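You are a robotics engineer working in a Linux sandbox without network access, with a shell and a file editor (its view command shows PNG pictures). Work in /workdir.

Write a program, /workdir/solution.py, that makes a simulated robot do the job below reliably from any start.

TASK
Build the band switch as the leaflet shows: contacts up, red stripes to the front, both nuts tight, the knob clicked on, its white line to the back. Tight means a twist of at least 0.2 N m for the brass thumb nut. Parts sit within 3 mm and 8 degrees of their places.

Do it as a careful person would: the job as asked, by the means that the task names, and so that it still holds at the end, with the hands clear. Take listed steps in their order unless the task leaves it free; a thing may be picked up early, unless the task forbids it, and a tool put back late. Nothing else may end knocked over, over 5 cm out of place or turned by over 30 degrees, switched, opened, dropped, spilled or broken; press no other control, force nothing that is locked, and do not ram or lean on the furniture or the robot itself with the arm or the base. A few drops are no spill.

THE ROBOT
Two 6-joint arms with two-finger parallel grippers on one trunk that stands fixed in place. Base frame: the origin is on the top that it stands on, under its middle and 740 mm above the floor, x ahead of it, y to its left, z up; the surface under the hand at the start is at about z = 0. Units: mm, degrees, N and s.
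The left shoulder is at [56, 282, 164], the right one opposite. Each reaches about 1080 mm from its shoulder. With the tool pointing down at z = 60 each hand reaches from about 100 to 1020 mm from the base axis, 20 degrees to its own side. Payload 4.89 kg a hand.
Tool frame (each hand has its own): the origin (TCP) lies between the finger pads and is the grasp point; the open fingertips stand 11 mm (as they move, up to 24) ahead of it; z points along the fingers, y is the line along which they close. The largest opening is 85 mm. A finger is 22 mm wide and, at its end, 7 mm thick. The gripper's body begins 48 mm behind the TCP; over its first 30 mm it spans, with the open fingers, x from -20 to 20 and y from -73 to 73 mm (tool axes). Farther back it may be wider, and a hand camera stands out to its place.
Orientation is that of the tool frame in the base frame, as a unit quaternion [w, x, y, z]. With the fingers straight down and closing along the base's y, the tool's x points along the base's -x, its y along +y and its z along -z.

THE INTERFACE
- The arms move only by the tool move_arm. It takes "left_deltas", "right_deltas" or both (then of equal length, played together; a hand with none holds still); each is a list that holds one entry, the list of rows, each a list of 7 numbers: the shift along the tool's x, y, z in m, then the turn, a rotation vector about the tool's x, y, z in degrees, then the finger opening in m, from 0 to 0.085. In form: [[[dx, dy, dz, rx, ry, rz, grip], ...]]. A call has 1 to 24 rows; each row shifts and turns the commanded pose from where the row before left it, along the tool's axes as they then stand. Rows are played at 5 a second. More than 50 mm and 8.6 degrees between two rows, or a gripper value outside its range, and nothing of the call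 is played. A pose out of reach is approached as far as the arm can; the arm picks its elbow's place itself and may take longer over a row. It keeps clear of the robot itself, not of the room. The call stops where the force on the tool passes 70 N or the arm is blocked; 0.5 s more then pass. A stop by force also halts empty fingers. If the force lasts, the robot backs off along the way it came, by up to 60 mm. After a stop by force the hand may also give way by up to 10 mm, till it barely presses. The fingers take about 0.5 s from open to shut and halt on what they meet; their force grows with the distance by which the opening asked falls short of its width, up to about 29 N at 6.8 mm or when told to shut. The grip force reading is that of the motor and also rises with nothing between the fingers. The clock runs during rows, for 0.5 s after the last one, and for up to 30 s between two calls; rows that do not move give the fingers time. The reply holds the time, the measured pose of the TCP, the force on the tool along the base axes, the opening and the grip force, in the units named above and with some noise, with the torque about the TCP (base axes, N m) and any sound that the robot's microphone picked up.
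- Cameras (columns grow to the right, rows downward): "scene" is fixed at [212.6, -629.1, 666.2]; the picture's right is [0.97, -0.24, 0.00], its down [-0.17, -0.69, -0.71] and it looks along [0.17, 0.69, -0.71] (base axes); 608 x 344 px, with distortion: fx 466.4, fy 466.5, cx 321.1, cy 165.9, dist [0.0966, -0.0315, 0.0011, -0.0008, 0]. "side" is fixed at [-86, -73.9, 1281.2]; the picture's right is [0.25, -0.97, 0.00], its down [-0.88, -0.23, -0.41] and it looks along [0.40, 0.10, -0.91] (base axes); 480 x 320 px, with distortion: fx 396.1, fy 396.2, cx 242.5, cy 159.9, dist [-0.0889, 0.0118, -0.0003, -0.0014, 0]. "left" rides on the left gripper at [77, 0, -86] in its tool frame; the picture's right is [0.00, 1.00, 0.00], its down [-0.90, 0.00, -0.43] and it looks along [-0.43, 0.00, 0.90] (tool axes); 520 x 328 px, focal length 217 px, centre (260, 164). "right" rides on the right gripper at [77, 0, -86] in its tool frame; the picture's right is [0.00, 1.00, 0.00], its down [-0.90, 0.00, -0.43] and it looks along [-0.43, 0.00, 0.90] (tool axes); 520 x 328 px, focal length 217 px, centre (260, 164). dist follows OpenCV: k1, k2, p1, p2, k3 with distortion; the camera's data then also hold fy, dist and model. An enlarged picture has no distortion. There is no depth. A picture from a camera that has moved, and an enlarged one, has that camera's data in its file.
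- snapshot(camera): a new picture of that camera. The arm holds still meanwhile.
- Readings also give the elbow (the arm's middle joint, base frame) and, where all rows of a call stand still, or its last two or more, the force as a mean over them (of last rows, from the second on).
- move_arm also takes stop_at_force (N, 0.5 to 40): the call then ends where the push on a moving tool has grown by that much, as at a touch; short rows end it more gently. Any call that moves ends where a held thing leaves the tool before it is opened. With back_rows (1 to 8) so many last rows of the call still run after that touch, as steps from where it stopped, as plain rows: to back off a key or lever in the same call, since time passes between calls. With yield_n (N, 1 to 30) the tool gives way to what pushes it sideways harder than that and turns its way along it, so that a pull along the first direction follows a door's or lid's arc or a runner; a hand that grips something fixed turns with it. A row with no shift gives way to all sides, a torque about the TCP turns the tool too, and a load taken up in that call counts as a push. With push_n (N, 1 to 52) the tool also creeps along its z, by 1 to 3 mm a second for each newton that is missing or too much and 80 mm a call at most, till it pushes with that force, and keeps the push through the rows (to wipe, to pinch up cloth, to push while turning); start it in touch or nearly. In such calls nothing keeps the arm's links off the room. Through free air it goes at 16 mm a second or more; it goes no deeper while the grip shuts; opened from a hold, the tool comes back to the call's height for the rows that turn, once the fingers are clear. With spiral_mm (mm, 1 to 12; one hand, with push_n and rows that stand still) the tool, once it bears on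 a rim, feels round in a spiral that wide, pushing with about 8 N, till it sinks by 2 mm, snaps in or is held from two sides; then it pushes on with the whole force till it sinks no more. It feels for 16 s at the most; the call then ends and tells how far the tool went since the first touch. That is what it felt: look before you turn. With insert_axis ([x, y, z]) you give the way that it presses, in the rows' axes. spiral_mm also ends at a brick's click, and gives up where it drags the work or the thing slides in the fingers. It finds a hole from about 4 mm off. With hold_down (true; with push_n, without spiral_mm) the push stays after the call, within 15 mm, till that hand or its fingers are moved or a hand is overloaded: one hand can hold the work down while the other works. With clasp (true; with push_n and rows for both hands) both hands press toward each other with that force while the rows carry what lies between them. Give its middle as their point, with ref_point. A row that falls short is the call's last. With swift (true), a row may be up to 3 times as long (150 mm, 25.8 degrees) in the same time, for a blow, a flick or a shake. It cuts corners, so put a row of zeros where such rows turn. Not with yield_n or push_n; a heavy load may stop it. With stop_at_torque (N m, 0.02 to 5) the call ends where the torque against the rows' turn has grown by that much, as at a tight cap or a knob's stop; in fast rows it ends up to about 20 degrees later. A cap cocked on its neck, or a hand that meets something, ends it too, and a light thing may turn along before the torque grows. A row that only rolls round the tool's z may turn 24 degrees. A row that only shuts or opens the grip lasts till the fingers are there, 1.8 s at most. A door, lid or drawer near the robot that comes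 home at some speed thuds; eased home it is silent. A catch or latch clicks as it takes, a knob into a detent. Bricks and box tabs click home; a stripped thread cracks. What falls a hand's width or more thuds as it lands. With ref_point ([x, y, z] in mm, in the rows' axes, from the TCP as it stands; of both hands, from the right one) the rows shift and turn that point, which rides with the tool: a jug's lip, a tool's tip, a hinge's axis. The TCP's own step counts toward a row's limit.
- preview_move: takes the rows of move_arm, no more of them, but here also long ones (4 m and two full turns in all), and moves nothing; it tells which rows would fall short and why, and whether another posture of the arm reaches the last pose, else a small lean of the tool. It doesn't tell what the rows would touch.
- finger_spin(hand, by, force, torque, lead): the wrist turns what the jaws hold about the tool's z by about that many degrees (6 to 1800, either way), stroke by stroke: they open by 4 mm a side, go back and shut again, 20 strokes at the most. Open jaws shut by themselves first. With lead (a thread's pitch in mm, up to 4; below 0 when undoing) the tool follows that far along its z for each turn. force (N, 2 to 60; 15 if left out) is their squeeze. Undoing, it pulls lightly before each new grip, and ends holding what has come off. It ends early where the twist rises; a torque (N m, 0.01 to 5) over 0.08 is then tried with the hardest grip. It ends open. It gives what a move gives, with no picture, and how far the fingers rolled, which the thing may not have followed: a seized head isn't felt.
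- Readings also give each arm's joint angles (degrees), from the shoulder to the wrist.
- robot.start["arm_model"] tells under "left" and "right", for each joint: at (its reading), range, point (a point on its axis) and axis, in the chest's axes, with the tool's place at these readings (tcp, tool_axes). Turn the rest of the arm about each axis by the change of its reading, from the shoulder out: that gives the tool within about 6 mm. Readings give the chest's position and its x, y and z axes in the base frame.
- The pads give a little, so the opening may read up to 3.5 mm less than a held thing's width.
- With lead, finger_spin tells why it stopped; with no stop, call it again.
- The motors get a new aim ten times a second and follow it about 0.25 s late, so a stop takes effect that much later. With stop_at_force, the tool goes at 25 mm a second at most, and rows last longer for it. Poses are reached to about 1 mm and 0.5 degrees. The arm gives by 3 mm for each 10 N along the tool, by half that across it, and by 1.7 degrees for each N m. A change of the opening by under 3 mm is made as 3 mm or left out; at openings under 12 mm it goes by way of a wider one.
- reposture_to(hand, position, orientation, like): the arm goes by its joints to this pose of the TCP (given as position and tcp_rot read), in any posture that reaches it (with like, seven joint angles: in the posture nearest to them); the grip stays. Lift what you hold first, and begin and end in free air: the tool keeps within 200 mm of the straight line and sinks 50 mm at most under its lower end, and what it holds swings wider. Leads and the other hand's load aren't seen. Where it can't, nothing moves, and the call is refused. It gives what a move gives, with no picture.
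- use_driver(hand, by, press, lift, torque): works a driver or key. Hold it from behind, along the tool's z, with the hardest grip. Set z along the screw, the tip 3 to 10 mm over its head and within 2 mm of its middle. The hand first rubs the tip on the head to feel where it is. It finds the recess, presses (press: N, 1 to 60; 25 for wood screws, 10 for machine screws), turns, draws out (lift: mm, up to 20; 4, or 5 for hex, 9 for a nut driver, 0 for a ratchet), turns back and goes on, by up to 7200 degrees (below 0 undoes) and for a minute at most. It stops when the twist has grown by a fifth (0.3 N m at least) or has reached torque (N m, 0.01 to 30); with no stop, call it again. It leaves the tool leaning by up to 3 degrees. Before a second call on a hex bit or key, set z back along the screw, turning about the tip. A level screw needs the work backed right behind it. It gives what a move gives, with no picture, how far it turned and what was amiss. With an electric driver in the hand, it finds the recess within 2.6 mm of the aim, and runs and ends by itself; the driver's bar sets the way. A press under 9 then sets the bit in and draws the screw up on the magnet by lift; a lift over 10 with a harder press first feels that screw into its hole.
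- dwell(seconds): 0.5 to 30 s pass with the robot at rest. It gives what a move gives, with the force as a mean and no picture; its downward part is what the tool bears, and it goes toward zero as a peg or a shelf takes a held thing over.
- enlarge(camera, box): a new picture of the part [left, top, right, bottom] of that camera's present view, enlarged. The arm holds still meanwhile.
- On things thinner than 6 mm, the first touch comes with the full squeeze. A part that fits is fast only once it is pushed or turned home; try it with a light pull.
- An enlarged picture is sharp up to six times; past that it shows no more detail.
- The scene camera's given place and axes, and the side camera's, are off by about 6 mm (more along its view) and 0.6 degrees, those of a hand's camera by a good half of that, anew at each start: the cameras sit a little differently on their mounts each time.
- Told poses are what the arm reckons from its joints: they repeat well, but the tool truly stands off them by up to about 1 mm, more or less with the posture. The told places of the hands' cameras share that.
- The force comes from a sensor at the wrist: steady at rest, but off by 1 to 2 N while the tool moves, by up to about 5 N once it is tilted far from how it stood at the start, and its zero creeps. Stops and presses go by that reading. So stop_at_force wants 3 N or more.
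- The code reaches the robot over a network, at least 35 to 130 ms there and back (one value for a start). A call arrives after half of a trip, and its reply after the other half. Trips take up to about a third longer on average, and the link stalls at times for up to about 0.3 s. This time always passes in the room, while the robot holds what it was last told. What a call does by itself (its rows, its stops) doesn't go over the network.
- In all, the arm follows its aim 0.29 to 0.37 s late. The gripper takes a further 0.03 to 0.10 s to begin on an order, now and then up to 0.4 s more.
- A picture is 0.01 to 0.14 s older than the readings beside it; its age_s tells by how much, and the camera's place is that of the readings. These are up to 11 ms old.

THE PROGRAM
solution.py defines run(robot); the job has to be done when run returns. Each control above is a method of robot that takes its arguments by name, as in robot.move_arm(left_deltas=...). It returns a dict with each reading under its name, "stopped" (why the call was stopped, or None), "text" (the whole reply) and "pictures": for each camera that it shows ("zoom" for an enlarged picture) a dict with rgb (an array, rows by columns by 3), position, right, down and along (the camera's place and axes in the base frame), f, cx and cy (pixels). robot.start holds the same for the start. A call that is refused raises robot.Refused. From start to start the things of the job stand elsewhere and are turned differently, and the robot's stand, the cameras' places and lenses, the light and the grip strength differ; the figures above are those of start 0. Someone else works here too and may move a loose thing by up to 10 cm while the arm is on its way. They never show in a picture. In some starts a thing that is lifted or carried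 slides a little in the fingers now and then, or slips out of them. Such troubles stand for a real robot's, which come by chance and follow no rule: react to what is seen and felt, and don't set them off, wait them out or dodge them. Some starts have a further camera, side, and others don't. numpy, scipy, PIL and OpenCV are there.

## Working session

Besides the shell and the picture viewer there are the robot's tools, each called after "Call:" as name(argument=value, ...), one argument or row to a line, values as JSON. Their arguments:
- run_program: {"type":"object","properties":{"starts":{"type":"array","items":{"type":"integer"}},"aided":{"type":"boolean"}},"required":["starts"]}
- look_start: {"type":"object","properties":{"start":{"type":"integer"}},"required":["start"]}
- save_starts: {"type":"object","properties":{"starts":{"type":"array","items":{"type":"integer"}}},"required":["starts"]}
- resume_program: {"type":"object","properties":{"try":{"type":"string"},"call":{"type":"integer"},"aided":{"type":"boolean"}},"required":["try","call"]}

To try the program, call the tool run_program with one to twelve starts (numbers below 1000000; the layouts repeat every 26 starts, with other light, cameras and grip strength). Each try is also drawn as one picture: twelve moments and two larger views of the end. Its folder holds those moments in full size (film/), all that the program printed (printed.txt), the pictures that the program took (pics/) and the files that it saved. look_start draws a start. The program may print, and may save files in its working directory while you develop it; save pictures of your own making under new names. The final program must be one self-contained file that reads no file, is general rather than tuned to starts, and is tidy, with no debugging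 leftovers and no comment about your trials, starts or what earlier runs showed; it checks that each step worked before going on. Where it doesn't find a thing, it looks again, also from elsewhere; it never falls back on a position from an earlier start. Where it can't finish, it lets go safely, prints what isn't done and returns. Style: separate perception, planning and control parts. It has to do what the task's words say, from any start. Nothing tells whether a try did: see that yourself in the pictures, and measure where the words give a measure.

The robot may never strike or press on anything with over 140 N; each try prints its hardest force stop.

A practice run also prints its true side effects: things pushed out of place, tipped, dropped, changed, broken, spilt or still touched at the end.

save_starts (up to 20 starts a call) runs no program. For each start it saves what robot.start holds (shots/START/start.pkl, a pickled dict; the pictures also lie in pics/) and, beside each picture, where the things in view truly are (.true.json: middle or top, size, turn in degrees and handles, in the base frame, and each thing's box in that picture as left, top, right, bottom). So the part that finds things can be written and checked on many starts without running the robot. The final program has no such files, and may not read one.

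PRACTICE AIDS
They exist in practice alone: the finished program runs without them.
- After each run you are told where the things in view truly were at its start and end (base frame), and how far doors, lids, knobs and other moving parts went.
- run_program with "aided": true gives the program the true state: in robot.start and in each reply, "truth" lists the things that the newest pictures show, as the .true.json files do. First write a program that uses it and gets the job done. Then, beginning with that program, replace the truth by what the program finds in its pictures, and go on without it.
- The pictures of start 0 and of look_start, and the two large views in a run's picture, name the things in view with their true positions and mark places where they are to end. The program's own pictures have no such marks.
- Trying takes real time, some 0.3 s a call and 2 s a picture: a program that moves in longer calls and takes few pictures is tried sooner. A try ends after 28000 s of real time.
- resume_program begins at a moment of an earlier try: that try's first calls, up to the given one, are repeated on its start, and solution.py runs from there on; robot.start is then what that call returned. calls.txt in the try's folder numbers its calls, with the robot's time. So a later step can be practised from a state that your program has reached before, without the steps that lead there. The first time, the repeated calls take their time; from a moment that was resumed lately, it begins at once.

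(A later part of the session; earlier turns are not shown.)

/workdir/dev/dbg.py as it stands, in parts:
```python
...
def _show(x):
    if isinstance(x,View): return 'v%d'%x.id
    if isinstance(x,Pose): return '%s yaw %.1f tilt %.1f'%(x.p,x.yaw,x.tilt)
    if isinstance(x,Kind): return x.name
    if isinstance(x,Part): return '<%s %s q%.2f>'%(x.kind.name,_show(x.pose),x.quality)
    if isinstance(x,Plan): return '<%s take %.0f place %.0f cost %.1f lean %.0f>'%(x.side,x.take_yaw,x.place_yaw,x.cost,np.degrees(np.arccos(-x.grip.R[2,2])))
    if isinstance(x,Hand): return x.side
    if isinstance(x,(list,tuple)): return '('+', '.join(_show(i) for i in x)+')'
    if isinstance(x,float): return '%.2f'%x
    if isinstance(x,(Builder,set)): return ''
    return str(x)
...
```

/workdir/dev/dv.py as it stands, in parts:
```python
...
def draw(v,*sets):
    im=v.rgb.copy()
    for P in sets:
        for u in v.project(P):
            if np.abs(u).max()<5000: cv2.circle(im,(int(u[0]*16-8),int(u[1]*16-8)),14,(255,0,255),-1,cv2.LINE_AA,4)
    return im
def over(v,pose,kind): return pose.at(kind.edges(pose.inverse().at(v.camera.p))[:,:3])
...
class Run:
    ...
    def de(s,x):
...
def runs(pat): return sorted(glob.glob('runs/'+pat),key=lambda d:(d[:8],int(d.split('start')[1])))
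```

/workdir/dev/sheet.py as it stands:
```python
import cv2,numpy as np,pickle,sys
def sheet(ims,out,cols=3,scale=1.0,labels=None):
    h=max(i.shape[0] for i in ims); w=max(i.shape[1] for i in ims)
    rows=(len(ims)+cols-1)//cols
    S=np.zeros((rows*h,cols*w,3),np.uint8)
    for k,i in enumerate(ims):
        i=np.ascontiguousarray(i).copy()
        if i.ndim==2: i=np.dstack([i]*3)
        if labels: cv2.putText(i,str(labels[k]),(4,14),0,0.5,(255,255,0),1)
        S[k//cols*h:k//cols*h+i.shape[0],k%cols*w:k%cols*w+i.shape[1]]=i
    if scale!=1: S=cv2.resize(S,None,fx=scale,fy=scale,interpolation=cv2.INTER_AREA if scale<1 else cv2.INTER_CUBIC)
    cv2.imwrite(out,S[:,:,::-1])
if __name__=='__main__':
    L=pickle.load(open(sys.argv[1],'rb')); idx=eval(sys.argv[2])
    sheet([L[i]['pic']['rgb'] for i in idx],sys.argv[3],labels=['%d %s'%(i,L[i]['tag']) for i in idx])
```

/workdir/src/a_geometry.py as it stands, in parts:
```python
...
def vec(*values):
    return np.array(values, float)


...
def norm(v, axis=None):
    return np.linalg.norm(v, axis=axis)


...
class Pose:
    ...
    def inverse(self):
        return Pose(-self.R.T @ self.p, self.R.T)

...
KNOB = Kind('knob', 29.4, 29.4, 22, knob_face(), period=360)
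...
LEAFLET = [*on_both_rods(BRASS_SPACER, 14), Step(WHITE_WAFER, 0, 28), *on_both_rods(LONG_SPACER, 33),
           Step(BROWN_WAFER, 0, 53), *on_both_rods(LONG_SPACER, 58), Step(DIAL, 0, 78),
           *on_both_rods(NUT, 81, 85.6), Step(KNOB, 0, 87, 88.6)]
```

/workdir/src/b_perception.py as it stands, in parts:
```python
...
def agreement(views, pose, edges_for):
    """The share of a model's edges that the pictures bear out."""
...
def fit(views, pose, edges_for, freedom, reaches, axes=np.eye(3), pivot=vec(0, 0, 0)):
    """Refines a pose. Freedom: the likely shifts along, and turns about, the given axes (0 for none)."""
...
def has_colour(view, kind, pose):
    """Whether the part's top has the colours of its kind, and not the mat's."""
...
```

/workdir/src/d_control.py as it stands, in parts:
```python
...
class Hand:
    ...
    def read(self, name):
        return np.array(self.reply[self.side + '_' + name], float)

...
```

Call:
run_program(
  starts=[200,201,202,203,204,205,206,207,208,209,210,211],
  aided=true,
)

```text
start 200: the program ran to its end; ended at 510 s after 337 calls; force stops 0; side effects: none; picture: runs/029_start200/film.png
truly, at the start (base frame, mm): white wafer middle [321.0, 265.0, 21.0], turned -84.0 degrees; brown wafer middle [234.0, 256.0, 21.0], turned -84.0 degrees; blue dial plate middle [409.0, 273.0, 20.0], turned -84.0 degrees; long white spacer middle [489.0, -138.0, 18.0], turned -106.0 degrees; short brass spacer middle [475.0, -186.0, 15.0], turned -106.0 degrees; long white spacer middle [461.0, -234.0, 18.0], turned -106.0 degrees; long white spacer middle [437.0, -123.0, 18.0], turned -106.0 degrees; short brass spacer middle [422.0, -171.0, 15.0], turned -106.0 degrees; long white spacer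 middle [408.0, -219.0, 18.0], turned -106.0 degrees; brass thumb nut middle [274.0, -98.0, 7.0], turned -74.0 degrees; brass thumb nut middle [388.0, -24.0, 7.0], turned -122.0 degrees; pointer knob middle [278.0, -233.0, 11.0], turned -126.0 degrees; leaflet middle [634.0, 50.0, 133.0], turned -90.0 degrees; wafer rest middle [321.0, 265.0, 9.0], turned -84.0 degrees; peg board middle [449.0, -179.0, 9.0], turned -106.0 degrees; switch frame middle [300.0, 50.0, 55.0], turned -90.0 degrees
truly, at the end (base frame, mm): white wafer middle [300.0, 50.0, 30.0], turned -90.0 degrees; brown wafer middle [300.0, 51.0, 55.0], turned -90.0 degrees; blue dial plate middle [299.0, 51.0, 79.0], turned -90.0 degrees; long white spacer middle [299.0, 90.0, 68.0], turned -137.0 degrees; short brass spacer middle [299.0, 10.0, 21.0], turned -109.0 degrees; long white spacer middle [299.0, 10.0, 43.0], turned -107.0 degrees; long white spacer middle [300.0, 90.0, 43.0], turned -109.0 degrees; short brass spacer middle [299.0, 91.0, 21.0], turned -108.0 degrees; long white spacer middle [300.0, 10.0, 68.0], turned -113.0 degrees; brass thumb nut middle [299.0, 90.0, 92.0], turned -111.0 degrees; brass thumb nut middle [299.0, 10.0, 92.0], turned -122.0 degrees; pointer knob middle [299.0, 50.0, 99.0], turned -90.0 degrees; peg board middle [449.0, -179.0, 9.0], turned -107.0 degrees
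Stopped: the knob does not sit right. Not done: knob.

start 201: the program ran to its end; ended at 539 s after 360 calls; force stops 0; side effects: none; picture: runs/029_start201/film.png
truly, at the start (base frame, mm): white wafer middle [279.0, 207.0, 21.0], turned -69.0 degrees; brown wafer middle [196.0, 176.0, 21.0], turned -69.0 degrees; blue dial plate middle [361.0, 239.0, 20.0], turned -69.0 degrees; long white spacer middle [449.0, -80.0, 18.0], turned -97.0 degrees; short brass spacer middle [443.0, -130.0, 15.0], turned -97.0 degrees; long white spacer middle [437.0, -179.0, 18.0], turned -97.0 degrees; long white spacer middle [394.0, -73.0, 18.0], turned -97.0 degrees; short brass spacer middle [388.0, -123.0, 15.0], turned -97.0 degrees; long white spacer middle [382.0, -173.0, 18.0], turned -97.0 degrees; brass thumb nut middle [433.0, -13.0, 7.0], turned -55.0 degrees; brass thumb nut middle [318.0, -181.0, 7.0], turned -98.0 degrees; pointer knob middle [393.0, -255.0, 11.0], turned -53.0 degrees; leaflet middle [634.0, 0.0, 133.0], turned -90.0 degrees; peg board middle [416.0, -126.0, 9.0], turned -97.0 degrees; wafer rest middle [279.0, 207.0, 9.0], turned -69.0 degrees; switch part carton middle [670.0, 470.0, 35.0], turned -85.0 degrees
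truly, at the end (base frame, mm): white wafer middle [300.0, 1.0, 30.0], turned -90.0 degrees; brown wafer middle [300.0, 1.0, 55.0], turned -90.0 degrees; blue dial plate middle [300.0, 1.0, 79.0], turned -90.0 degrees; long white spacer middle [301.0, 41.0, 43.0], turned -98.0 degrees; short brass spacer middle [300.0, -39.0, 21.0], turned -117.0 degrees; long white spacer middle [300.0, -39.0, 43.0], turned -115.0 degrees; long white spacer middle [300.0, 41.0, 68.0], turned -125.0 degrees; short brass spacer middle [300.0, 40.0, 21.0], turned -81.0 degrees; long white spacer middle [300.0, -39.0, 68.0], turned -99.0 degrees; brass thumb nut middle [300.0, 41.0, 92.0], turned 23.0 degrees; brass thumb nut middle [300.0, -39.0, 92.0], turned -99.0 degrees; pointer knob middle [300.0, 1.0, 98.0], turned -91.0 degrees; peg board middle [415.0, -126.0, 9.0], turned -97.0 degrees
Looking again: the thumb nut is no longer where it was.
The band switch is built.

start 202: the program ran to its end; ended at 492 s after 331 calls; force stops 0; side effects: none; picture: runs/029_start202/film.png
truly, at the start (base frame, mm): white wafer middle [301.0, 287.0, 21.0], turned -60.0 degrees; brown wafer middle [225.0, 243.0, 21.0], turned -60.0 degrees; blue dial plate middle [377.0, 331.0, 20.0], turned -60.0 degrees; long white spacer middle [440.0, -115.0, 18.0], turned -70.0 degrees; short brass spacer middle [457.0, -162.0, 15.0], turned -70.0 degrees; long white spacer middle [474.0, -209.0, 18.0], turned -70.0 degrees; long white spacer middle [389.0, -134.0, 18.0], turned -70.0 degrees; short brass spacer middle [406.0, -181.0, 15.0], turned -70.0 degrees; long white spacer middle [422.0, -228.0, 18.0], turned -70.0 degrees; brass thumb nut middle [423.0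, 42.0, 7.0], turned -92.0 degrees; brass thumb nut middle [312.0, -137.0, 7.0], turned -80.0 degrees; pointer knob middle [251.0, -131.0, 11.0], turned -97.0 degrees; peg board middle [431.0, -172.0, 9.0], turned -70.0 degrees; leaflet middle [629.0, 52.0, 133.0], turned -90.0 degrees; switch part carton middle [670.0, 520.0, 35.0], turned -85.0 degrees; switch frame middle [300.0, 50.0, 55.0], turned -90.0 degrees
truly, at the end (base frame, mm): white wafer middle [300.0, 49.0, 30.0], turned -90.0 degrees; brown wafer middle [300.0, 50.0, 55.0], turned -90.0 degrees; blue dial plate middle [299.0, 50.0, 79.0], turned -90.0 degrees; long white spacer middle [299.0, 90.0, 43.0], turned -68.0 degrees; short brass spacer middle [300.0, 9.0, 21.0], turned -69.0 degrees; long white spacer middle [300.0, 10.0, 43.0], turned -70.0 degrees; long white spacer middle [299.0, 10.0, 68.0], turned -69.0 degrees; long white spacer middle [299.0, 89.0, 68.0], turned -69.0 degrees; brass thumb nut middle [300.0, 10.0, 92.0], turned -92.0 degrees; brass thumb nut middle [300.0, 90.0, 92.0], turned -31.0 degrees; pointer knob middle [300.0, 50.0, 98.0], turned -90.0 degrees; peg board middle [431.0, -172.0, 9.0], turned -70.0 degrees
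The band switch is built.

start 203: the program ran to its end; ended at 557 s after 374 calls; force stops 0; side effects: none; picture: runs/029_start203/film.png
truly, at the start (base frame, mm): white wafer middle [366.0, 256.0, 21.0], turned -112.0 degrees; brown wafer middle [284.0, 289.0, 21.0], turned -112.0 degrees; blue dial plate middle [448.0, 224.0, 20.0], turned -112.0 degrees; long white spacer middle [462.0, -81.0, 18.0], turned -98.0 degrees; short brass spacer middle [455.0, -131.0, 15.0], turned -98.0 degrees; long white spacer middle [448.0, -180.0, 18.0], turned -98.0 degrees; long white spacer middle [408.0, -74.0, 18.0], turned -98.0 degrees; short brass spacer middle [401.0, -123.0, 15.0], turned -98.0 degrees; long white spacer middle [394.0, -173.0, 18.0], turned -98.0 degrees; brass thumb nut middle [251.0, -121.0, 7.0], turned -108.0 degrees; brass thumb nut middle [300.0, -103.0, 7.0], turned -82.0 degrees; pointer knob middle [194.0, -223.0, 11.0], turned -56.0 degrees; switch part carton middle [670.0, 520.0, 35.0], turned -85.0 degrees; peg board middle [428.0, -127.0, 9.0], turned -98.0 degrees; leaflet middle [625.0, 52.0, 133.0], turned -89.0 degrees; wafer rest middle [366.0, 256.0, 9.0], turned -112.0 degrees
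truly, at the end (base frame, mm): white wafer middle [299.0, 50.0, 30.0], turned -91.0 degrees; brown wafer middle [300.0, 50.0, 55.0], turned -90.0 degrees; blue dial plate middle [299.0, 50.0, 79.0], turned -91.0 degrees; long white spacer middle [299.0, 10.0, 43.0], turned -98.0 degrees; short brass spacer middle [300.0, 90.0, 21.0], turned -100.0 degrees; long white spacer middle [299.0, 10.0, 68.0], turned -99.0 degrees; long white spacer middle [300.0, 90.0, 43.0], turned -100.0 degrees; short brass spacer middle [299.0, 11.0, 21.0], turned -99.0 degrees; long white spacer middle [300.0, 90.0, 68.0], turned -99.0 degrees; brass thumb nut middle [300.0, 90.0, 92.0], turned -144.0 degrees; brass thumb nut middle [299.0, 10.0, 92.0], turned -158.0 degrees; pointer knob middle [300.0, 50.0, 99.0], turned -91.0 degrees; peg board middle [428.0, -127.0, 9.0], turned -98.0 degrees
Looking again: the left hand did not arrive (stopped in row 4 (left hand): the held thing left the tool; the commanded pose is now the measured one).
Stopped: the knob does not sit right. Not done: knob.

start 204: the program ran to its end; ended at 499 s after 340 calls; force stops 0; side effects: none; picture: runs/029_start204/film.png
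truly, at the start (base frame, mm): white wafer middle [306.0, 308.0, 21.0], turned -87.0 degrees; brown wafer middle [218.0, 304.0, 21.0], turned -87.0 degrees; blue dial plate middle [393.0, 312.0, 20.0], turned -87.0 degrees; long white spacer middle [443.0, -94.0, 18.0], turned -92.0 degrees; short brass spacer middle [441.0, -144.0, 15.0], turned -92.0 degrees; long white spacer middle [440.0, -194.0, 18.0], turned -92.0 degrees; long white spacer middle [388.0, -92.0, 18.0], turned -92.0 degrees; short brass spacer middle [386.0, -142.0, 15.0], turned -92.0 degrees; long white spacer middle [385.0, -192.0, 18.0], turned -92.0 degrees; brass thumb nut middle [387.0, 24.0, 7.0], turned -80.0 degrees; brass thumb nut middle [198.0, -140.0, 7.0], turned -100.0 degrees; pointer knob middle [204.0, -83.0, 11.0], turned -81.0 degrees; peg board middle [414.0, -143.0, 9.0], turned -92.0 degrees; leaflet middle [629.0, 50.0, 133.0], turned -90.0 degrees; wafer rest middle [306.0, 308.0, 9.0], turned -87.0 degrees; switch frame middle [300.0, 50.0, 55.0], turned -90.0 degrees
truly, at the end (base frame, mm): white wafer middle [299.0, 49.0, 30.0], turned -90.0 degrees; brown wafer middle [300.0, 50.0, 55.0], turned -90.0 degrees; blue dial plate middle [300.0, 50.0, 79.0], turned -90.0 degrees; long white spacer middle [300.0, 89.0, 43.0], turned -91.0 degrees; short brass spacer middle [299.0, 90.0, 21.0], turned -92.0 degrees; long white spacer middle [300.0, 90.0, 68.0], turned -92.0 degrees; long white spacer middle [300.0, 10.0, 68.0], turned -90.0 degrees; short brass spacer middle [300.0, 10.0, 21.0], turned -92.0 degrees; long white spacer middle [300.0, 11.0, 43.0], turned -94.0 degrees; brass thumb nut middle [300.0, 10.0, 92.0], turned -95.0 degrees; brass thumb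 nut middle [300.0, 90.0, 92.0], turned -100.0 degrees; pointer knob middle [299.0, 50.0, 99.0], turned -90.0 degrees; peg board middle [414.0, -143.0, 9.0], turned -92.0 degrees
Stopped: the knob does not sit right. Not done: knob.

start 205: the program ran to its end; ended at 519 s after 330 calls; force stops 0; side effects: none; picture: runs/029_start205/film.png
truly, at the start (base frame, mm): white wafer middle [274.0, 248.0, 21.0], turned -68.0 degrees; brown wafer middle [192.0, 216.0, 21.0], turned -68.0 degrees; blue dial plate middle [356.0, 281.0, 20.0], turned -68.0 degrees; long white spacer middle [430.0, -138.0, 18.0], turned -72.0 degrees; short brass spacer middle [446.0, -185.0, 15.0], turned -72.0 degrees; long white spacer middle [461.0, -232.0, 18.0], turned -72.0 degrees; long white spacer middle [378.0, -155.0, 18.0], turned -72.0 degrees; short brass spacer middle [393.0, -202.0, 15.0], turned -72.0 degrees; long white spacer middle [409.0, -250.0, 18.0], turned -72.0 degrees; brass thumb nut middle [218.0, 36.0, 7.0], turned -79.0 degrees; brass thumb nut middle [210.0, -36.0, 7.0], turned -57.0 degrees; pointer knob middle [232.0, -154.0, 11.0], turned -97.0 degrees; leaflet middle [626.0, 40.0, 133.0], turned -90.0 degrees; peg board middle [419.0, -194.0, 9.0], turned -72.0 degrees; wafer rest middle [274.0, 248.0, 9.0], turned -68.0 degrees; switch frame middle [300.0, 50.0, 55.0], turned -90.0 degrees
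truly, at the end (base frame, mm): white wafer middle [300.0, 50.0, 30.0], turned -90.0 degrees; brown wafer middle [300.0, 50.0, 55.0], turned -90.0 degrees; blue dial plate middle [300.0, 50.0, 79.0], turned -90.0 degrees; long white spacer middle [300.0, 10.0, 43.0], turned -70.0 degrees; short brass spacer middle [300.0, 9.0, 21.0], turned -70.0 degrees; long white spacer middle [300.0, 89.0, 43.0], turned -70.0 degrees; long white spacer middle [300.0, 10.0, 68.0], turned -67.0 degrees; short brass spacer middle [299.0, 90.0, 21.0], turned -71.0 degrees; long white spacer middle [300.0, 90.0, 68.0], turned -72.0 degrees; brass thumb nut middle [300.0, 90.0, 92.0], turned -139.0 degrees; brass thumb nut middle [300.0, 10.0, 92.0], turned -59.0 degrees; pointer knob middle [300.0, 50.0, 98.0], turned -91.0 degrees; peg board middle [419.0, -193.0, 9.0], turned -71.0 degrees
The band switch is built.

start 206: the program ran to its end; ended at 515 s after 338 calls; force stops 0; side effects: none; picture: runs/029_start206/film.png
truly, at the start (base frame, mm): white wafer middle [292.0, 269.0, 21.0], turned -111.0 degrees; brown wafer middle [210.0, 301.0, 21.0], turned -111.0 degrees; blue dial plate middle [374.0, 237.0, 20.0], turned -111.0 degrees; long white spacer middle [434.0, -108.0, 18.0], turned -93.0 degrees; short brass spacer middle [431.0, -158.0, 15.0], turned -93.0 degrees; long white spacer middle [429.0, -208.0, 18.0], turned -93.0 degrees; long white spacer middle [379.0, -106.0, 18.0], turned -93.0 degrees; short brass spacer middle [377.0, -156.0, 15.0], turned -93.0 degrees; long white spacer middle [374.0, -206.0, 18.0], turned -93.0 degrees; brass thumb nut middle [240.0, -129.0, 7.0], turned -65.0 degrees; brass thumb nut middle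 [181.0, -97.0, 7.0], turned -118.0 degrees; pointer knob middle [242.0, -242.0, 11.0], turned -92.0 degrees; leaflet middle [625.0, 38.0, 133.0], turned -91.0 degrees; peg board middle [404.0, -157.0, 9.0], turned -93.0 degrees; switch part carton middle [670.0, 520.0, 35.0], turned -85.0 degrees
truly, at the end (base frame, mm): white wafer middle [301.0, 50.0, 30.0], turned -90.0 degrees; brown wafer middle [301.0, 49.0, 55.0], turned -90.0 degrees; blue dial plate middle [300.0, 49.0, 79.0], turned -90.0 degrees; long white spacer middle [301.0, 89.0, 43.0], turned -116.0 degrees; short brass spacer middle [301.0, 90.0, 21.0], turned -88.0 degrees; long white spacer middle [301.0, 10.0, 43.0], turned -93.0 degrees; short brass spacer middle [301.0, 10.0, 21.0], turned -93.0 degrees; long white spacer middle [301.0, 10.0, 68.0], turned -94.0 degrees; brass thumb nut middle [301.0, 90.0, 92.0], turned -66.0 degrees; brass thumb nut middle [301.0, 10.0, 92.0], turned -159.0 degrees; pointer knob middle [301.0, 50.0, 98.0], turned -91.0 degrees; peg board middle [404.0, -157.0, 9.0], turned -93.0 degrees
The band switch is built.

start 207: the program ran to its end; ended at 552 s after 341 calls; force stops 0; side effects: none; picture: runs/029_start207/film.png
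truly, at the start (base frame, mm): white wafer middle [322.0, 297.0, 21.0], turned -77.0 degrees; brown wafer middle [236.0, 277.0, 21.0], turned -77.0 degrees; blue dial plate middle [407.0, 317.0, 20.0], turned -77.0 degrees; long white spacer middle [462.0, -166.0, 18.0], turned -112.0 degrees; short brass spacer middle [443.0, -212.0, 15.0], turned -112.0 degrees; long white spacer middle [425.0, -258.0, 18.0], turned -112.0 degrees; long white spacer middle [411.0, -145.0, 18.0], turned -112.0 degrees; short brass spacer middle [393.0, -191.0, 15.0], turned -112.0 degrees; long white spacer middle [374.0, -238.0, 18.0], turned -112.0 degrees; brass thumb nut middle [266.0, -89.0, 7.0], turned -54.0 degrees; brass thumb nut middle [240.0, -138.0, 7.0], turned -90.0 degrees; pointer knob middle [296.0, -196.0, 11.0], turned -56.0 degrees; leaflet middle [627.0, 74.0, 133.0], turned -90.0 degrees; switch part carton middle [670.0, 520.0, 35.0], turned -85.0 degrees; peg board middle [418.0, -202.0, 9.0], turned -112.0 degrees; wafer rest middle [322.0, 297.0, 9.0], turned -77.0 degrees
truly, at the end (base frame, mm): white wafer middle [299.0, 50.0, 30.0], turned -90.0 degrees; brown wafer middle [299.0, 50.0, 55.0], turned -90.0 degrees; blue dial plate middle [300.0, 50.0, 79.0], turned -90.0 degrees; long white spacer middle [300.0, 11.0, 43.0], turned -113.0 degrees; short brass spacer middle [299.0, 11.0, 21.0], turned -113.0 degrees; long white spacer middle [300.0, 11.0, 68.0], turned -112.0 degrees; brass thumb nut middle [300.0, 10.0, 92.0], turned -54.0 degrees; brass thumb nut middle [300.0, 90.0, 92.0], turned -89.0 degrees; pointer knob middle [300.0, 50.0, 98.0], turned -91.0 degrees; peg board middle [418.0, -202.0, 9.0], turned -112.0 degrees
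The band switch is built.

start 208: the program ran to its end; ended at 519 s after 343 calls; force stops 0; side effects: none; picture: runs/029_start208/film.png
truly, at the start (base frame, mm): white wafer middle [337.0, 236.0, 21.0], turned -72.0 degrees; brown wafer middle [253.0, 209.0, 21.0], turned -72.0 degrees; blue dial plate middle [421.0, 262.0, 20.0], turned -72.0 degrees; long white spacer middle [428.0, -124.0, 18.0], turned -74.0 degrees; short brass spacer middle [441.0, -172.0, 15.0], turned -74.0 degrees; long white spacer middle [454.0, -220.0, 18.0], turned -74.0 degrees; long white spacer middle [375.0, -139.0, 18.0], turned -74.0 degrees; short brass spacer middle [388.0, -187.0, 15.0], turned -74.0 degrees; long white spacer middle [401.0, -235.0, 18.0], turned -74.0 degrees; brass thumb nut middle [408.0, -52.0, 7.0], turned -73.0 degrees; brass thumb nut middle [220.0, -93.0, 7.0], turned -88.0 degrees; pointer knob middle [222.0, -163.0, 11.0], turned -104.0 degrees; leaflet middle [634.0, 50.0, 133.0], turned -90.0 degrees; wafer rest middle [337.0, 236.0, 9.0], turned -72.0 degrees; peg board middle [414.0, -180.0, 9.0], turned -74.0 degrees; switch frame middle [300.0, 50.0, 55.0], turned -90.0 degrees
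truly, at the end (base frame, mm): white wafer middle [300.0, 49.0, 30.0], turned -90.0 degrees; brown wafer middle [299.0, 49.0, 55.0], turned -90.0 degrees; blue dial plate middle [299.0, 50.0, 79.0], turned -90.0 degrees; long white spacer middle [299.0, 89.0, 68.0], turned -71.0 degrees; short brass spacer middle [300.0, 10.0, 21.0], turned -71.0 degrees; long white spacer middle [300.0, 89.0, 43.0], turned -72.0 degrees; long white spacer middle [300.0, 10.0, 43.0], turned -70.0 degrees; short brass spacer middle [300.0, 90.0, 21.0], turned -68.0 degrees; long white spacer middle [300.0, 10.0, 68.0], turned -72.0 degrees; brass thumb nut middle [300.0, 10.0, 92.0], turned -68.0 degrees; brass thumb nut middle [300.0, 90.0, 92.0], turned -104.0 degrees; pointer knob middle [300.0, 50.0, 98.0], turned -90.0 degrees; peg board middle [415.0, -180.0, 9.0], turned -74.0 degrees
The band switch is built.

start 209: the program ran to its end; ended at 528 s after 344 calls; force stops 0; side effects: none; picture: runs/029_start209/film.png
truly, at the start (base frame, mm): white wafer middle [255.0, 213.0, 21.0], turned -70.0 degrees; brown wafer middle [172.0, 183.0, 21.0], turned -70.0 degrees; blue dial plate middle [338.0, 244.0, 20.0], turned -70.0 degrees; long white spacer middle [460.0, -125.0, 18.0], turned -104.0 degrees; short brass spacer middle [448.0, -173.0, 15.0], turned -104.0 degrees; long white spacer middle [437.0, -222.0, 18.0], turned -104.0 degrees; long white spacer middle [407.0, -112.0, 18.0], turned -104.0 degrees; short brass spacer middle [395.0, -160.0, 15.0], turned -104.0 degrees; long white spacer middle [383.0, -209.0, 18.0], turned -104.0 degrees; brass thumb nut middle [287.0, -99.0, 7.0], turned -108.0 degrees; brass thumb nut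 middle [179.0, -119.0, 7.0], turned -94.0 degrees; pointer knob middle [314.0, -180.0, 11.0], turned -94.0 degrees; leaflet middle [634.0, 50.0, 133.0], turned -90.0 degrees; peg board middle [422.0, -167.0, 9.0], turned -104.0 degrees; switch part carton middle [670.0, 520.0, 35.0], turned -85.0 degrees
truly, at the end (base frame, mm): white wafer middle [301.0, 49.0, 30.0], turned -90.0 degrees; brown wafer middle [301.0, 50.0, 55.0], turned -90.0 degrees; blue dial plate middle [300.0, 49.0, 79.0], turned -90.0 degrees; long white spacer middle [301.0, 10.0, 43.0], turned -105.0 degrees; short brass spacer middle [301.0, 89.0, 21.0], turned -108.0 degrees; long white spacer middle [300.0, 89.0, 43.0], turned -105.0 degrees; long white spacer middle [301.0, 10.0, 68.0], turned -105.0 degrees; short brass spacer middle [301.0, 10.0, 21.0], turned -105.0 degrees; long white spacer middle [300.0, 89.0, 68.0], turned -106.0 degrees; brass thumb nut middle [301.0, 10.0, 92.0], turned -111.0 degrees; brass thumb nut middle [300.0, 90.0, 92.0], turned -94.0 degrees; pointer knob middle [300.0, 50.0, 98.0], turned -90.0 degrees; peg board middle [422.0, -167.0, 9.0], turned -104.0 degrees
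The band switch is built.

start 210: the program ran to its end; ended at 539 s after 338 calls; force stops 0; side effects: none; picture: runs/029_start210/film.png
truly, at the start (base frame, mm): white wafer middle [330.0, 276.0, 21.0], turned -104.0 degrees; brown wafer middle [244.0, 296.0, 21.0], turned -104.0 degrees; blue dial plate middle [416.0, 255.0, 20.0], turned -104.0 degrees; long white spacer middle [445.0, -58.0, 18.0], turned -73.0 degrees; short brass spacer middle [460.0, -106.0, 15.0], turned -73.0 degrees; long white spacer middle [475.0, -154.0, 18.0], turned -73.0 degrees; long white spacer middle [392.0, -75.0, 18.0], turned -73.0 degrees; short brass spacer middle [407.0, -122.0, 15.0], turned -73.0 degrees; long white spacer middle [422.0, -170.0, 18.0], turned -73.0 degrees; brass thumb nut middle [275.0, -70.0, 7.0], turned -94.0 degrees; brass thumb nut middle [212.0, -166.0, 7.0], turned -96.0 degrees; pointer knob middle [292.0, -220.0, 11.0], turned -78.0 degrees; leaflet middle [634.0, 50.0, 133.0], turned -90.0 degrees; peg board middle [434.0, -114.0, 9.0], turned -73.0 degrees; wafer rest middle [330.0, 276.0, 9.0], turned -104.0 degrees; switch part carton middle [670.0, 520.0, 35.0], turned -85.0 degrees
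truly, at the end (base frame, mm): white wafer middle [300.0, 49.0, 30.0], turned -90.0 degrees; brown wafer middle [300.0, 49.0, 55.0], turned -90.0 degrees; blue dial plate middle [300.0, 49.0, 79.0], turned -90.0 degrees; long white spacer middle [300.0, 90.0, 43.0], turned -69.0 degrees; short brass spacer middle [300.0, 10.0, 21.0], turned -70.0 degrees; long white spacer middle [300.0, 10.0, 43.0], turned -64.0 degrees; long white spacer middle [300.0, 9.0, 68.0], turned -70.0 degrees; short brass spacer middle [300.0, 89.0, 21.0], turned -69.0 degrees; long white spacer middle [300.0, 89.0, 68.0], turned -69.0 degrees; brass thumb nut middle [300.0, 10.0, 92.0], turned -95.0 degrees; brass thumb nut middle [300.0, 90.0, 92.0], turned -115.0 degrees; pointer knob middle [300.0, 50.0, 98.0], turned -90.0 degrees; peg board middle [434.0, -113.0, 9.0], turned -72.0 degrees
The band switch is built.

start 211: the program ran to its end; ended at 507 s after 341 calls; force stops 0; side effects: none; picture: runs/029_start211/film.png
truly, at the start (base frame, mm): white wafer middle [260.0, 225.0, 21.0], turned -109.0 degrees; brown wafer middle [177.0, 254.0, 21.0], turned -109.0 degrees; blue dial plate middle [344.0, 196.0, 20.0], turned -109.0 degrees; long white spacer middle [437.0, -88.0, 18.0], turned -88.0 degrees; short brass spacer middle [438.0, -138.0, 15.0], turned -88.0 degrees; long white spacer middle [440.0, -188.0, 18.0], turned -88.0 degrees; long white spacer middle [382.0, -90.0, 18.0], turned -88.0 degrees; short brass spacer middle [383.0, -140.0, 15.0], turned -88.0 degrees; long white spacer middle [385.0, -190.0, 18.0], turned -88.0 degrees; brass thumb nut middle [205.0, -6.0, 7.0], turned -54.0 degrees; brass thumb nut middle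 [252.0, -154.0, 7.0], turned -105.0 degrees; pointer knob middle [319.0, -244.0, 11.0], turned -111.0 degrees; leaflet middle [623.0, 3.0, 133.0], turned -90.0 degrees; peg board middle [411.0, -139.0, 9.0], turned -88.0 degrees; switch part carton middle [670.0, 520.0, 35.0], turned -85.0 degrees; wafer rest middle [260.0, 225.0, 9.0], turned -109.0 degrees
truly, at the end (base frame, mm): white wafer middle [299.0, 50.0, 30.0], turned -90.0 degrees; brown wafer middle [300.0, 50.0, 55.0], turned -90.0 degrees; blue dial plate middle [300.0, 49.0, 79.0], turned -90.0 degrees; long white spacer middle [300.0, 9.0, 43.0], turned -67.0 degrees; short brass spacer middle [300.0, 10.0, 21.0], turned -88.0 degrees; long white spacer middle [300.0, 89.0, 43.0], turned -88.0 degrees; long white spacer middle [300.0, 89.0, 68.0], turned -72.0 degrees; short brass spacer middle [300.0, 89.0, 21.0], turned -87.0 degrees; long white spacer middle [300.0, 10.0, 68.0], turned -88.0 degrees; brass thumb nut middle [300.0, 10.0, 92.0], turned -53.0 degrees; brass thumb nut middle [300.0, 90.0, 92.0], turned -109.0 degrees; pointer knob middle [300.0, 50.0, 98.0], turned -90.0 degrees; peg board middle [410.0, -139.0, 9.0], turned -88.0 degrees
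The band switch is built.
```

```bash
cd /workdir; cat > dev/t10.py <<'E'
exec(open('dev/dv.py').read())
ims=[];lab=[]
for d in runs(sys.argv[1]):
    R=Run(d)
    for l in R.L:
        if l['what']!='sits_at' or LEAFLET[l['args'][2][1]].kind is not KNOB: continue
        view,frame,step,height=R.de(l['args']); kind=KNOB
        outline=kind.edges
        freedom = (.5, .5, 1.5, 0,0, 4)
        poses = [fit([view], frame @ Pose(vec(0, step.y, height + rise)), outline, freedom, (1.5, 1., .6)) for rise in (0, 4, 8, 12)]
        ag=[agreement([view],p,outline) for p in poses]; pose=poses[int(np.argmax(ag))]; local=frame.inverse()@pose
        print(d[5:],view.id,height,l['res'],np.round(ag,2),local.p,'%.1f'%local.yaw,has_colour(view,kind,pose))
        if not l['res']: ims+=[view.rgb[:,90:430],draw(view,over(view,pose,kind))[:,90:430]]; lab+=[d[5:]]*2
sheet(ims[:24],'pics/t10.png',cols=4,labels=lab,scale=1)
E
PYTHONPATH=$PYTHONPATH:dev python dev/t10.py '029*'
```

```text
029_start200 61 88.6 False [0.53 0.67 0.38 0.31] [-0.17  1.32 91.41] -2.7 True
029_start200 62 88.6 False [0.63 0.68 0.33 0.42] [ 0.2   0.65 91.39] -1.4 True
029_start200 63 88.6 False [0.68 0.74 0.74 0.29] [-0.35  0.54 91.26] -1.4 True
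029_start200 64 88.6 False [0.81 0.79 0.79 0.88] [ 0.15 -0.08 92.7 ] -0.3 True
029_start201 65 88.6 True [0.58 0.6  0.27 0.25] [-0.42  0.36 89.05] -1.7 True
029_start201 66 87 True [0.64 0.61 0.32 0.21] [-0.04  0.   87.08] -1.4 True
029_start202 60 88.6 True [0.62 0.56 0.33 0.3 ] [-0.13  0.4  89.41] -1.0 True
029_start202 61 87 False [0.52 0.53 0.41 0.34] [ 0.19  0.57 88.61] -1.1 True
029_start202 62 87 True [0.65 0.59 0.32 0.4 ] [-0.06  0.03 86.22] 0.3 True
029_start203 67 88.6 False [0.57 0.67 0.45 0.31] [-0.35  0.87 91.16] -3.3 True
029_start203 68 88.6 False [0.64 0.61 0.68 0.31] [ 0.28  0.4  91.68] -1.9 True
029_start203 69 88.6 False [0.64 0.69 0.66 0.32] [-0.63  0.24 91.23] -1.5 True
029_start203 70 88.6 False [0.84 0.81 0.82 0.76] [-0.1  -0.11 91.29] -0.8 True
029_start204 60 88.6 False [0.65 0.64 0.43 0.35] [-0.18  0.54 91.35] -2.2 True
029_start204 61 88.6 False [0.57 0.67 0.73 0.44] [ 0.65  0.17 92.56] -1.5 True
029_start204 62 88.6 False [0.68 0.73 0.74 0.36] [-0.27  0.26 92.36] -1.9 True
029_start204 63 88.6 False [0.69 0.78 0.74 0.72] [ 0.16 -0.61 91.92] -0.3 True
029_start205 61 88.6 True [0.59 0.56 0.38 0.38] [-0.25 -0.16 88.38] -1.4 True
029_start205 62 87 True [0.58 0.56 0.41 0.31] [-0.16  0.22 87.83] -1.4 True
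029_start206 60 88.6 True [0.63 0.53 0.37 0.31] [-0.18 -0.55 87.38] -1.2 True
029_start206 61 87 True [0.51 0.56 0.24 0.21] [ 0.06  0.07 88.31] -1.4 True
029_start207 62 88.6 True [0.66 0.59 0.42 0.35] [-0.06  0.17 90.07] -2.1 True
029_start207 63 87 True [0.66 0.65 0.38 0.35] [ 0.01  0.52 88.68] -2.1 True
029_start208 60 88.6 True [0.56 0.56 0.31 0.28] [-0.62 -0.42 87.82] -0.7 True
029_start208 61 87 True [0.61 0.6  0.26 0.25] [-0.51  0.38 88.1 ] -1.2 True
029_start209 60 88.6 False [0.62 0.73 0.4  0.31] [-0.41  1.22 92.01] -2.3 True
029_start209 61 88.6 True [0.62 0.57 0.66 0.38] [-0.06  0.31 91.04] -0.6 True
029_start209 62 87 False [0.53 0.66 0.38 0.29] [ 0.2   1.27 90.68] -2.3 True
029_start209 63 87 True [0.62 0.6  0.54 0.38] [-0.14 -0.24 86.83] 0.3 True
029_start210 61 88.6 True [0.56 0.61 0.36 0.37] [-0.37  0.5  89.96] -1.0 True
029_start210 62 87 True [0.65 0.61 0.39 0.3 ] [-0.32 -0.06 86.78] -0.5 True
029_start211 60 88.6 True [0.56 0.47 0.34 0.26] [ 0.38  0.86 89.69] -1.0 True
029_start211 61 87 True [0.55 0.59 0.35 0.3 ] [ 0.15  1.01 89.44] -1.5 True
```

View /workdir/pics/t10.png

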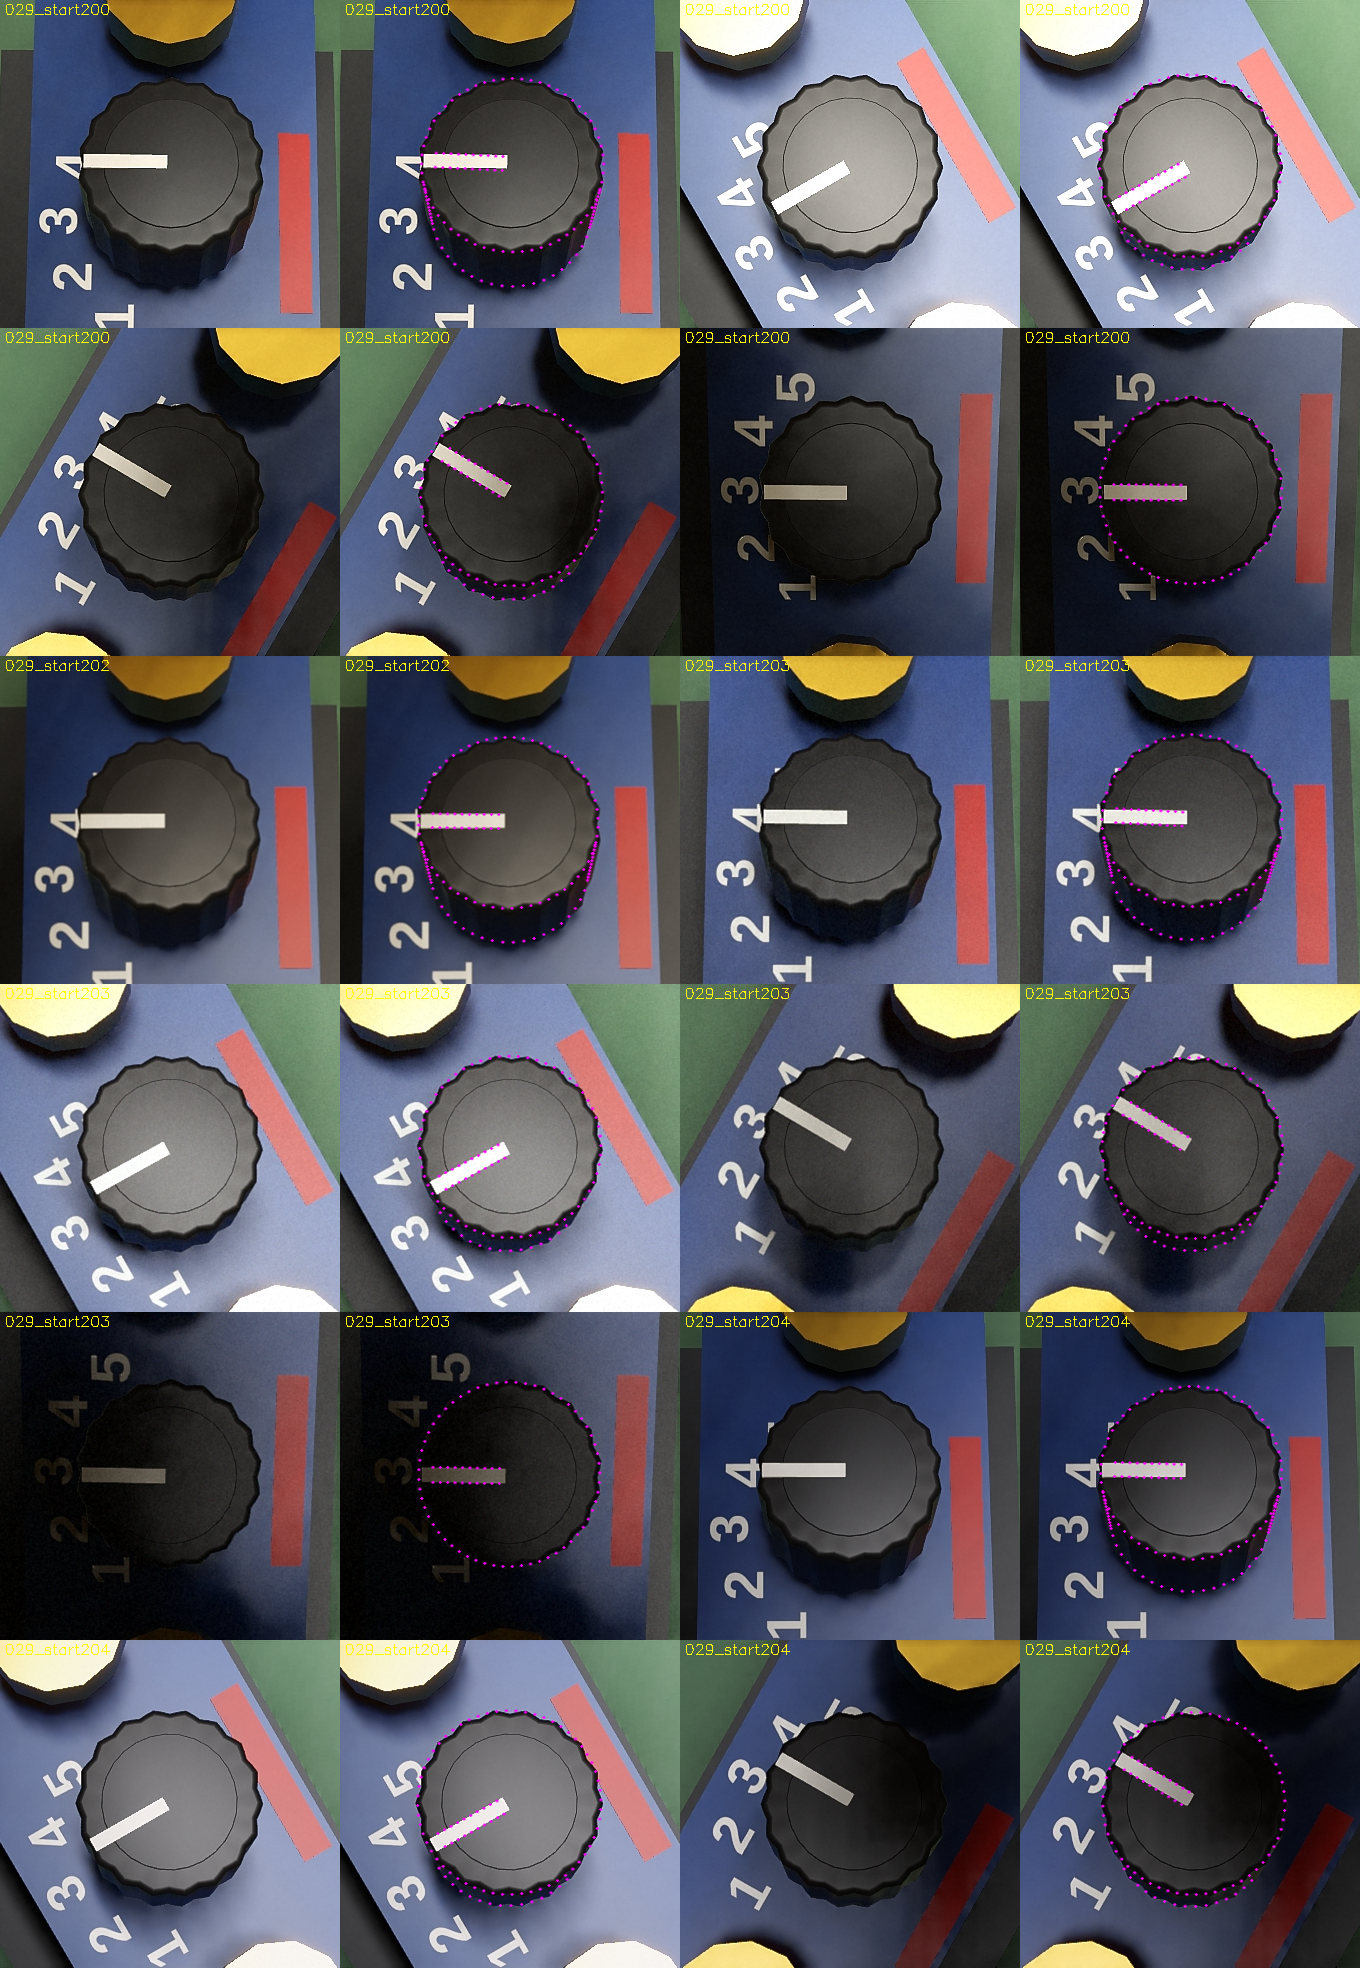

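```bash
cd /workdir; cat > dev/t11.py <<'E'
exec(open('dev/dv.py').read())
from multiprocessing import Pool
import collections
def job(d):
    R=Run(d); out=[]
    for l in R.L:
        if l['what']!='sits_at': continue
        view,frame,step,height=R.de(l['args']); kind=step.kind
        absent='sight' in view.tag
        def outline(eye):
            edges = kind.edges(eye)
            return edges if kind is KNOB else edges[norm(edges[:, :2], 1) > 4]
        freedom = (.5, .5, 1.5, 1.5 * kind.flat, 1.5 * kind.flat, 4 * (kind is KNOB))
        poses = [fit([view], frame @ Pose(vec(0, step.y, height + rise)), outline, freedom, (1.5, 1., .6)) for rise in (0, 4, 8, 12)]
        ag=[agreement([view],p,outline) for p in poses]; pose=poses[int(np.argmax(ag))]; local=frame.inverse()@pose
        out.append((kind.name,height,absent,max(ag),local.p[2]-height,local.tilt,local.yaw,d[5:],view.id))
    return out
if __name__=='__main__':
    D=[d for p in sys.argv[1:] for d in runs(p)]
    with Pool(8) as P: A=sum(P.map(job,D),[])
    G=collections.defaultdict(list)
    for a in A: G[a[:3]].append(a[3:])
    for k in sorted(G):
        v=np.array([x[:4] for x in G[k]])
        print(k,len(v),'agree',np.percentile(v[:,0],[0,5,50,100]),'dz',np.percentile(v[:,1],[0,5,50,95,100]),'tilt %.1f'%v[:,2].max(),'yaw %.1f'%abs(v[:,3]).max())
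E
nproc; PYTHONPATH=$PYTHONPATH:dev python dev/t11.py '020*' '027*' '028*' '029*'
```

```text
2
('brown wafer', 53, False) 33 agree [0.7  0.73 0.81 0.86] dz [-1.26 -1.15 -0.52  0.05  0.56] tilt 3.0 yaw 0.0
('dial plate', 78, False) 31 agree [0.83 0.85 0.93 0.99] dz [-0.23 -0.05  0.36  0.9   1.15] tilt 1.2 yaw 0.0
('knob', 87, False) 42 agree [0.52 0.53 0.62 0.8 ] dz [-0.78 -0.65  1.65  3.8   5.26] tilt 0.0 yaw 2.7
('knob', 88.6, False) 41 agree [0.56 0.56 0.65 0.88] dz [-1.22 -0.78  1.47  3.76  4.1 ] tilt 0.0 yaw 3.3
('long white spacer', 33, False) 72 agree [0.7  0.71 0.83 0.91] dz [-1.54 -1.14 -0.08  2.5   3.06] tilt 0.0 yaw 0.0
('long white spacer', 33, True) 48 agree [0.08 0.1  0.16 0.36] dz [-0.34  0.81  7.38 13.06 13.52] tilt 0.0 yaw 0.0
('long white spacer', 58, False) 67 agree [0.9  0.91 0.95 1.  ] dz [-0.26 -0.01  0.56 13.18 18.99] tilt 0.0 yaw 0.0
('long white spacer', 58, True) 44 agree [0.04 0.07 0.16 0.35] dz [-2.43 -2.34  4.74 12.91 13.24] tilt 0.0 yaw 0.0
('short brass spacer', 14, False) 73 agree [0.61 0.65 0.88 0.97] dz [-2.04 -1.09  0.21  2.96  5.97] tilt 0.0 yaw 0.0
('short brass spacer', 14, True) 48 agree [0.   0.   0.09 0.2 ] dz [-0.9  -0.69  4.85 13.05 13.44] tilt 0.0 yaw 0.0
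('thumb nut', 81, False) 10 agree [0.77 0.79 0.89 0.93] dz [-1.34 -0.9  -0.04  0.43  0.54] tilt 0.0 yaw 0.0
('thumb nut', 85.6, False) 62 agree [0.84 0.86 0.95 0.98] dz [-1.41 -0.71  0.09  0.68  0.78] tilt 0.0 yaw 0.0
('white wafer', 28, False) 34 agree [0.79 0.8  0.89 0.94] dz [-0.25 -0.09  0.66  1.51  1.79] tilt 3.5 yaw 0.1
```

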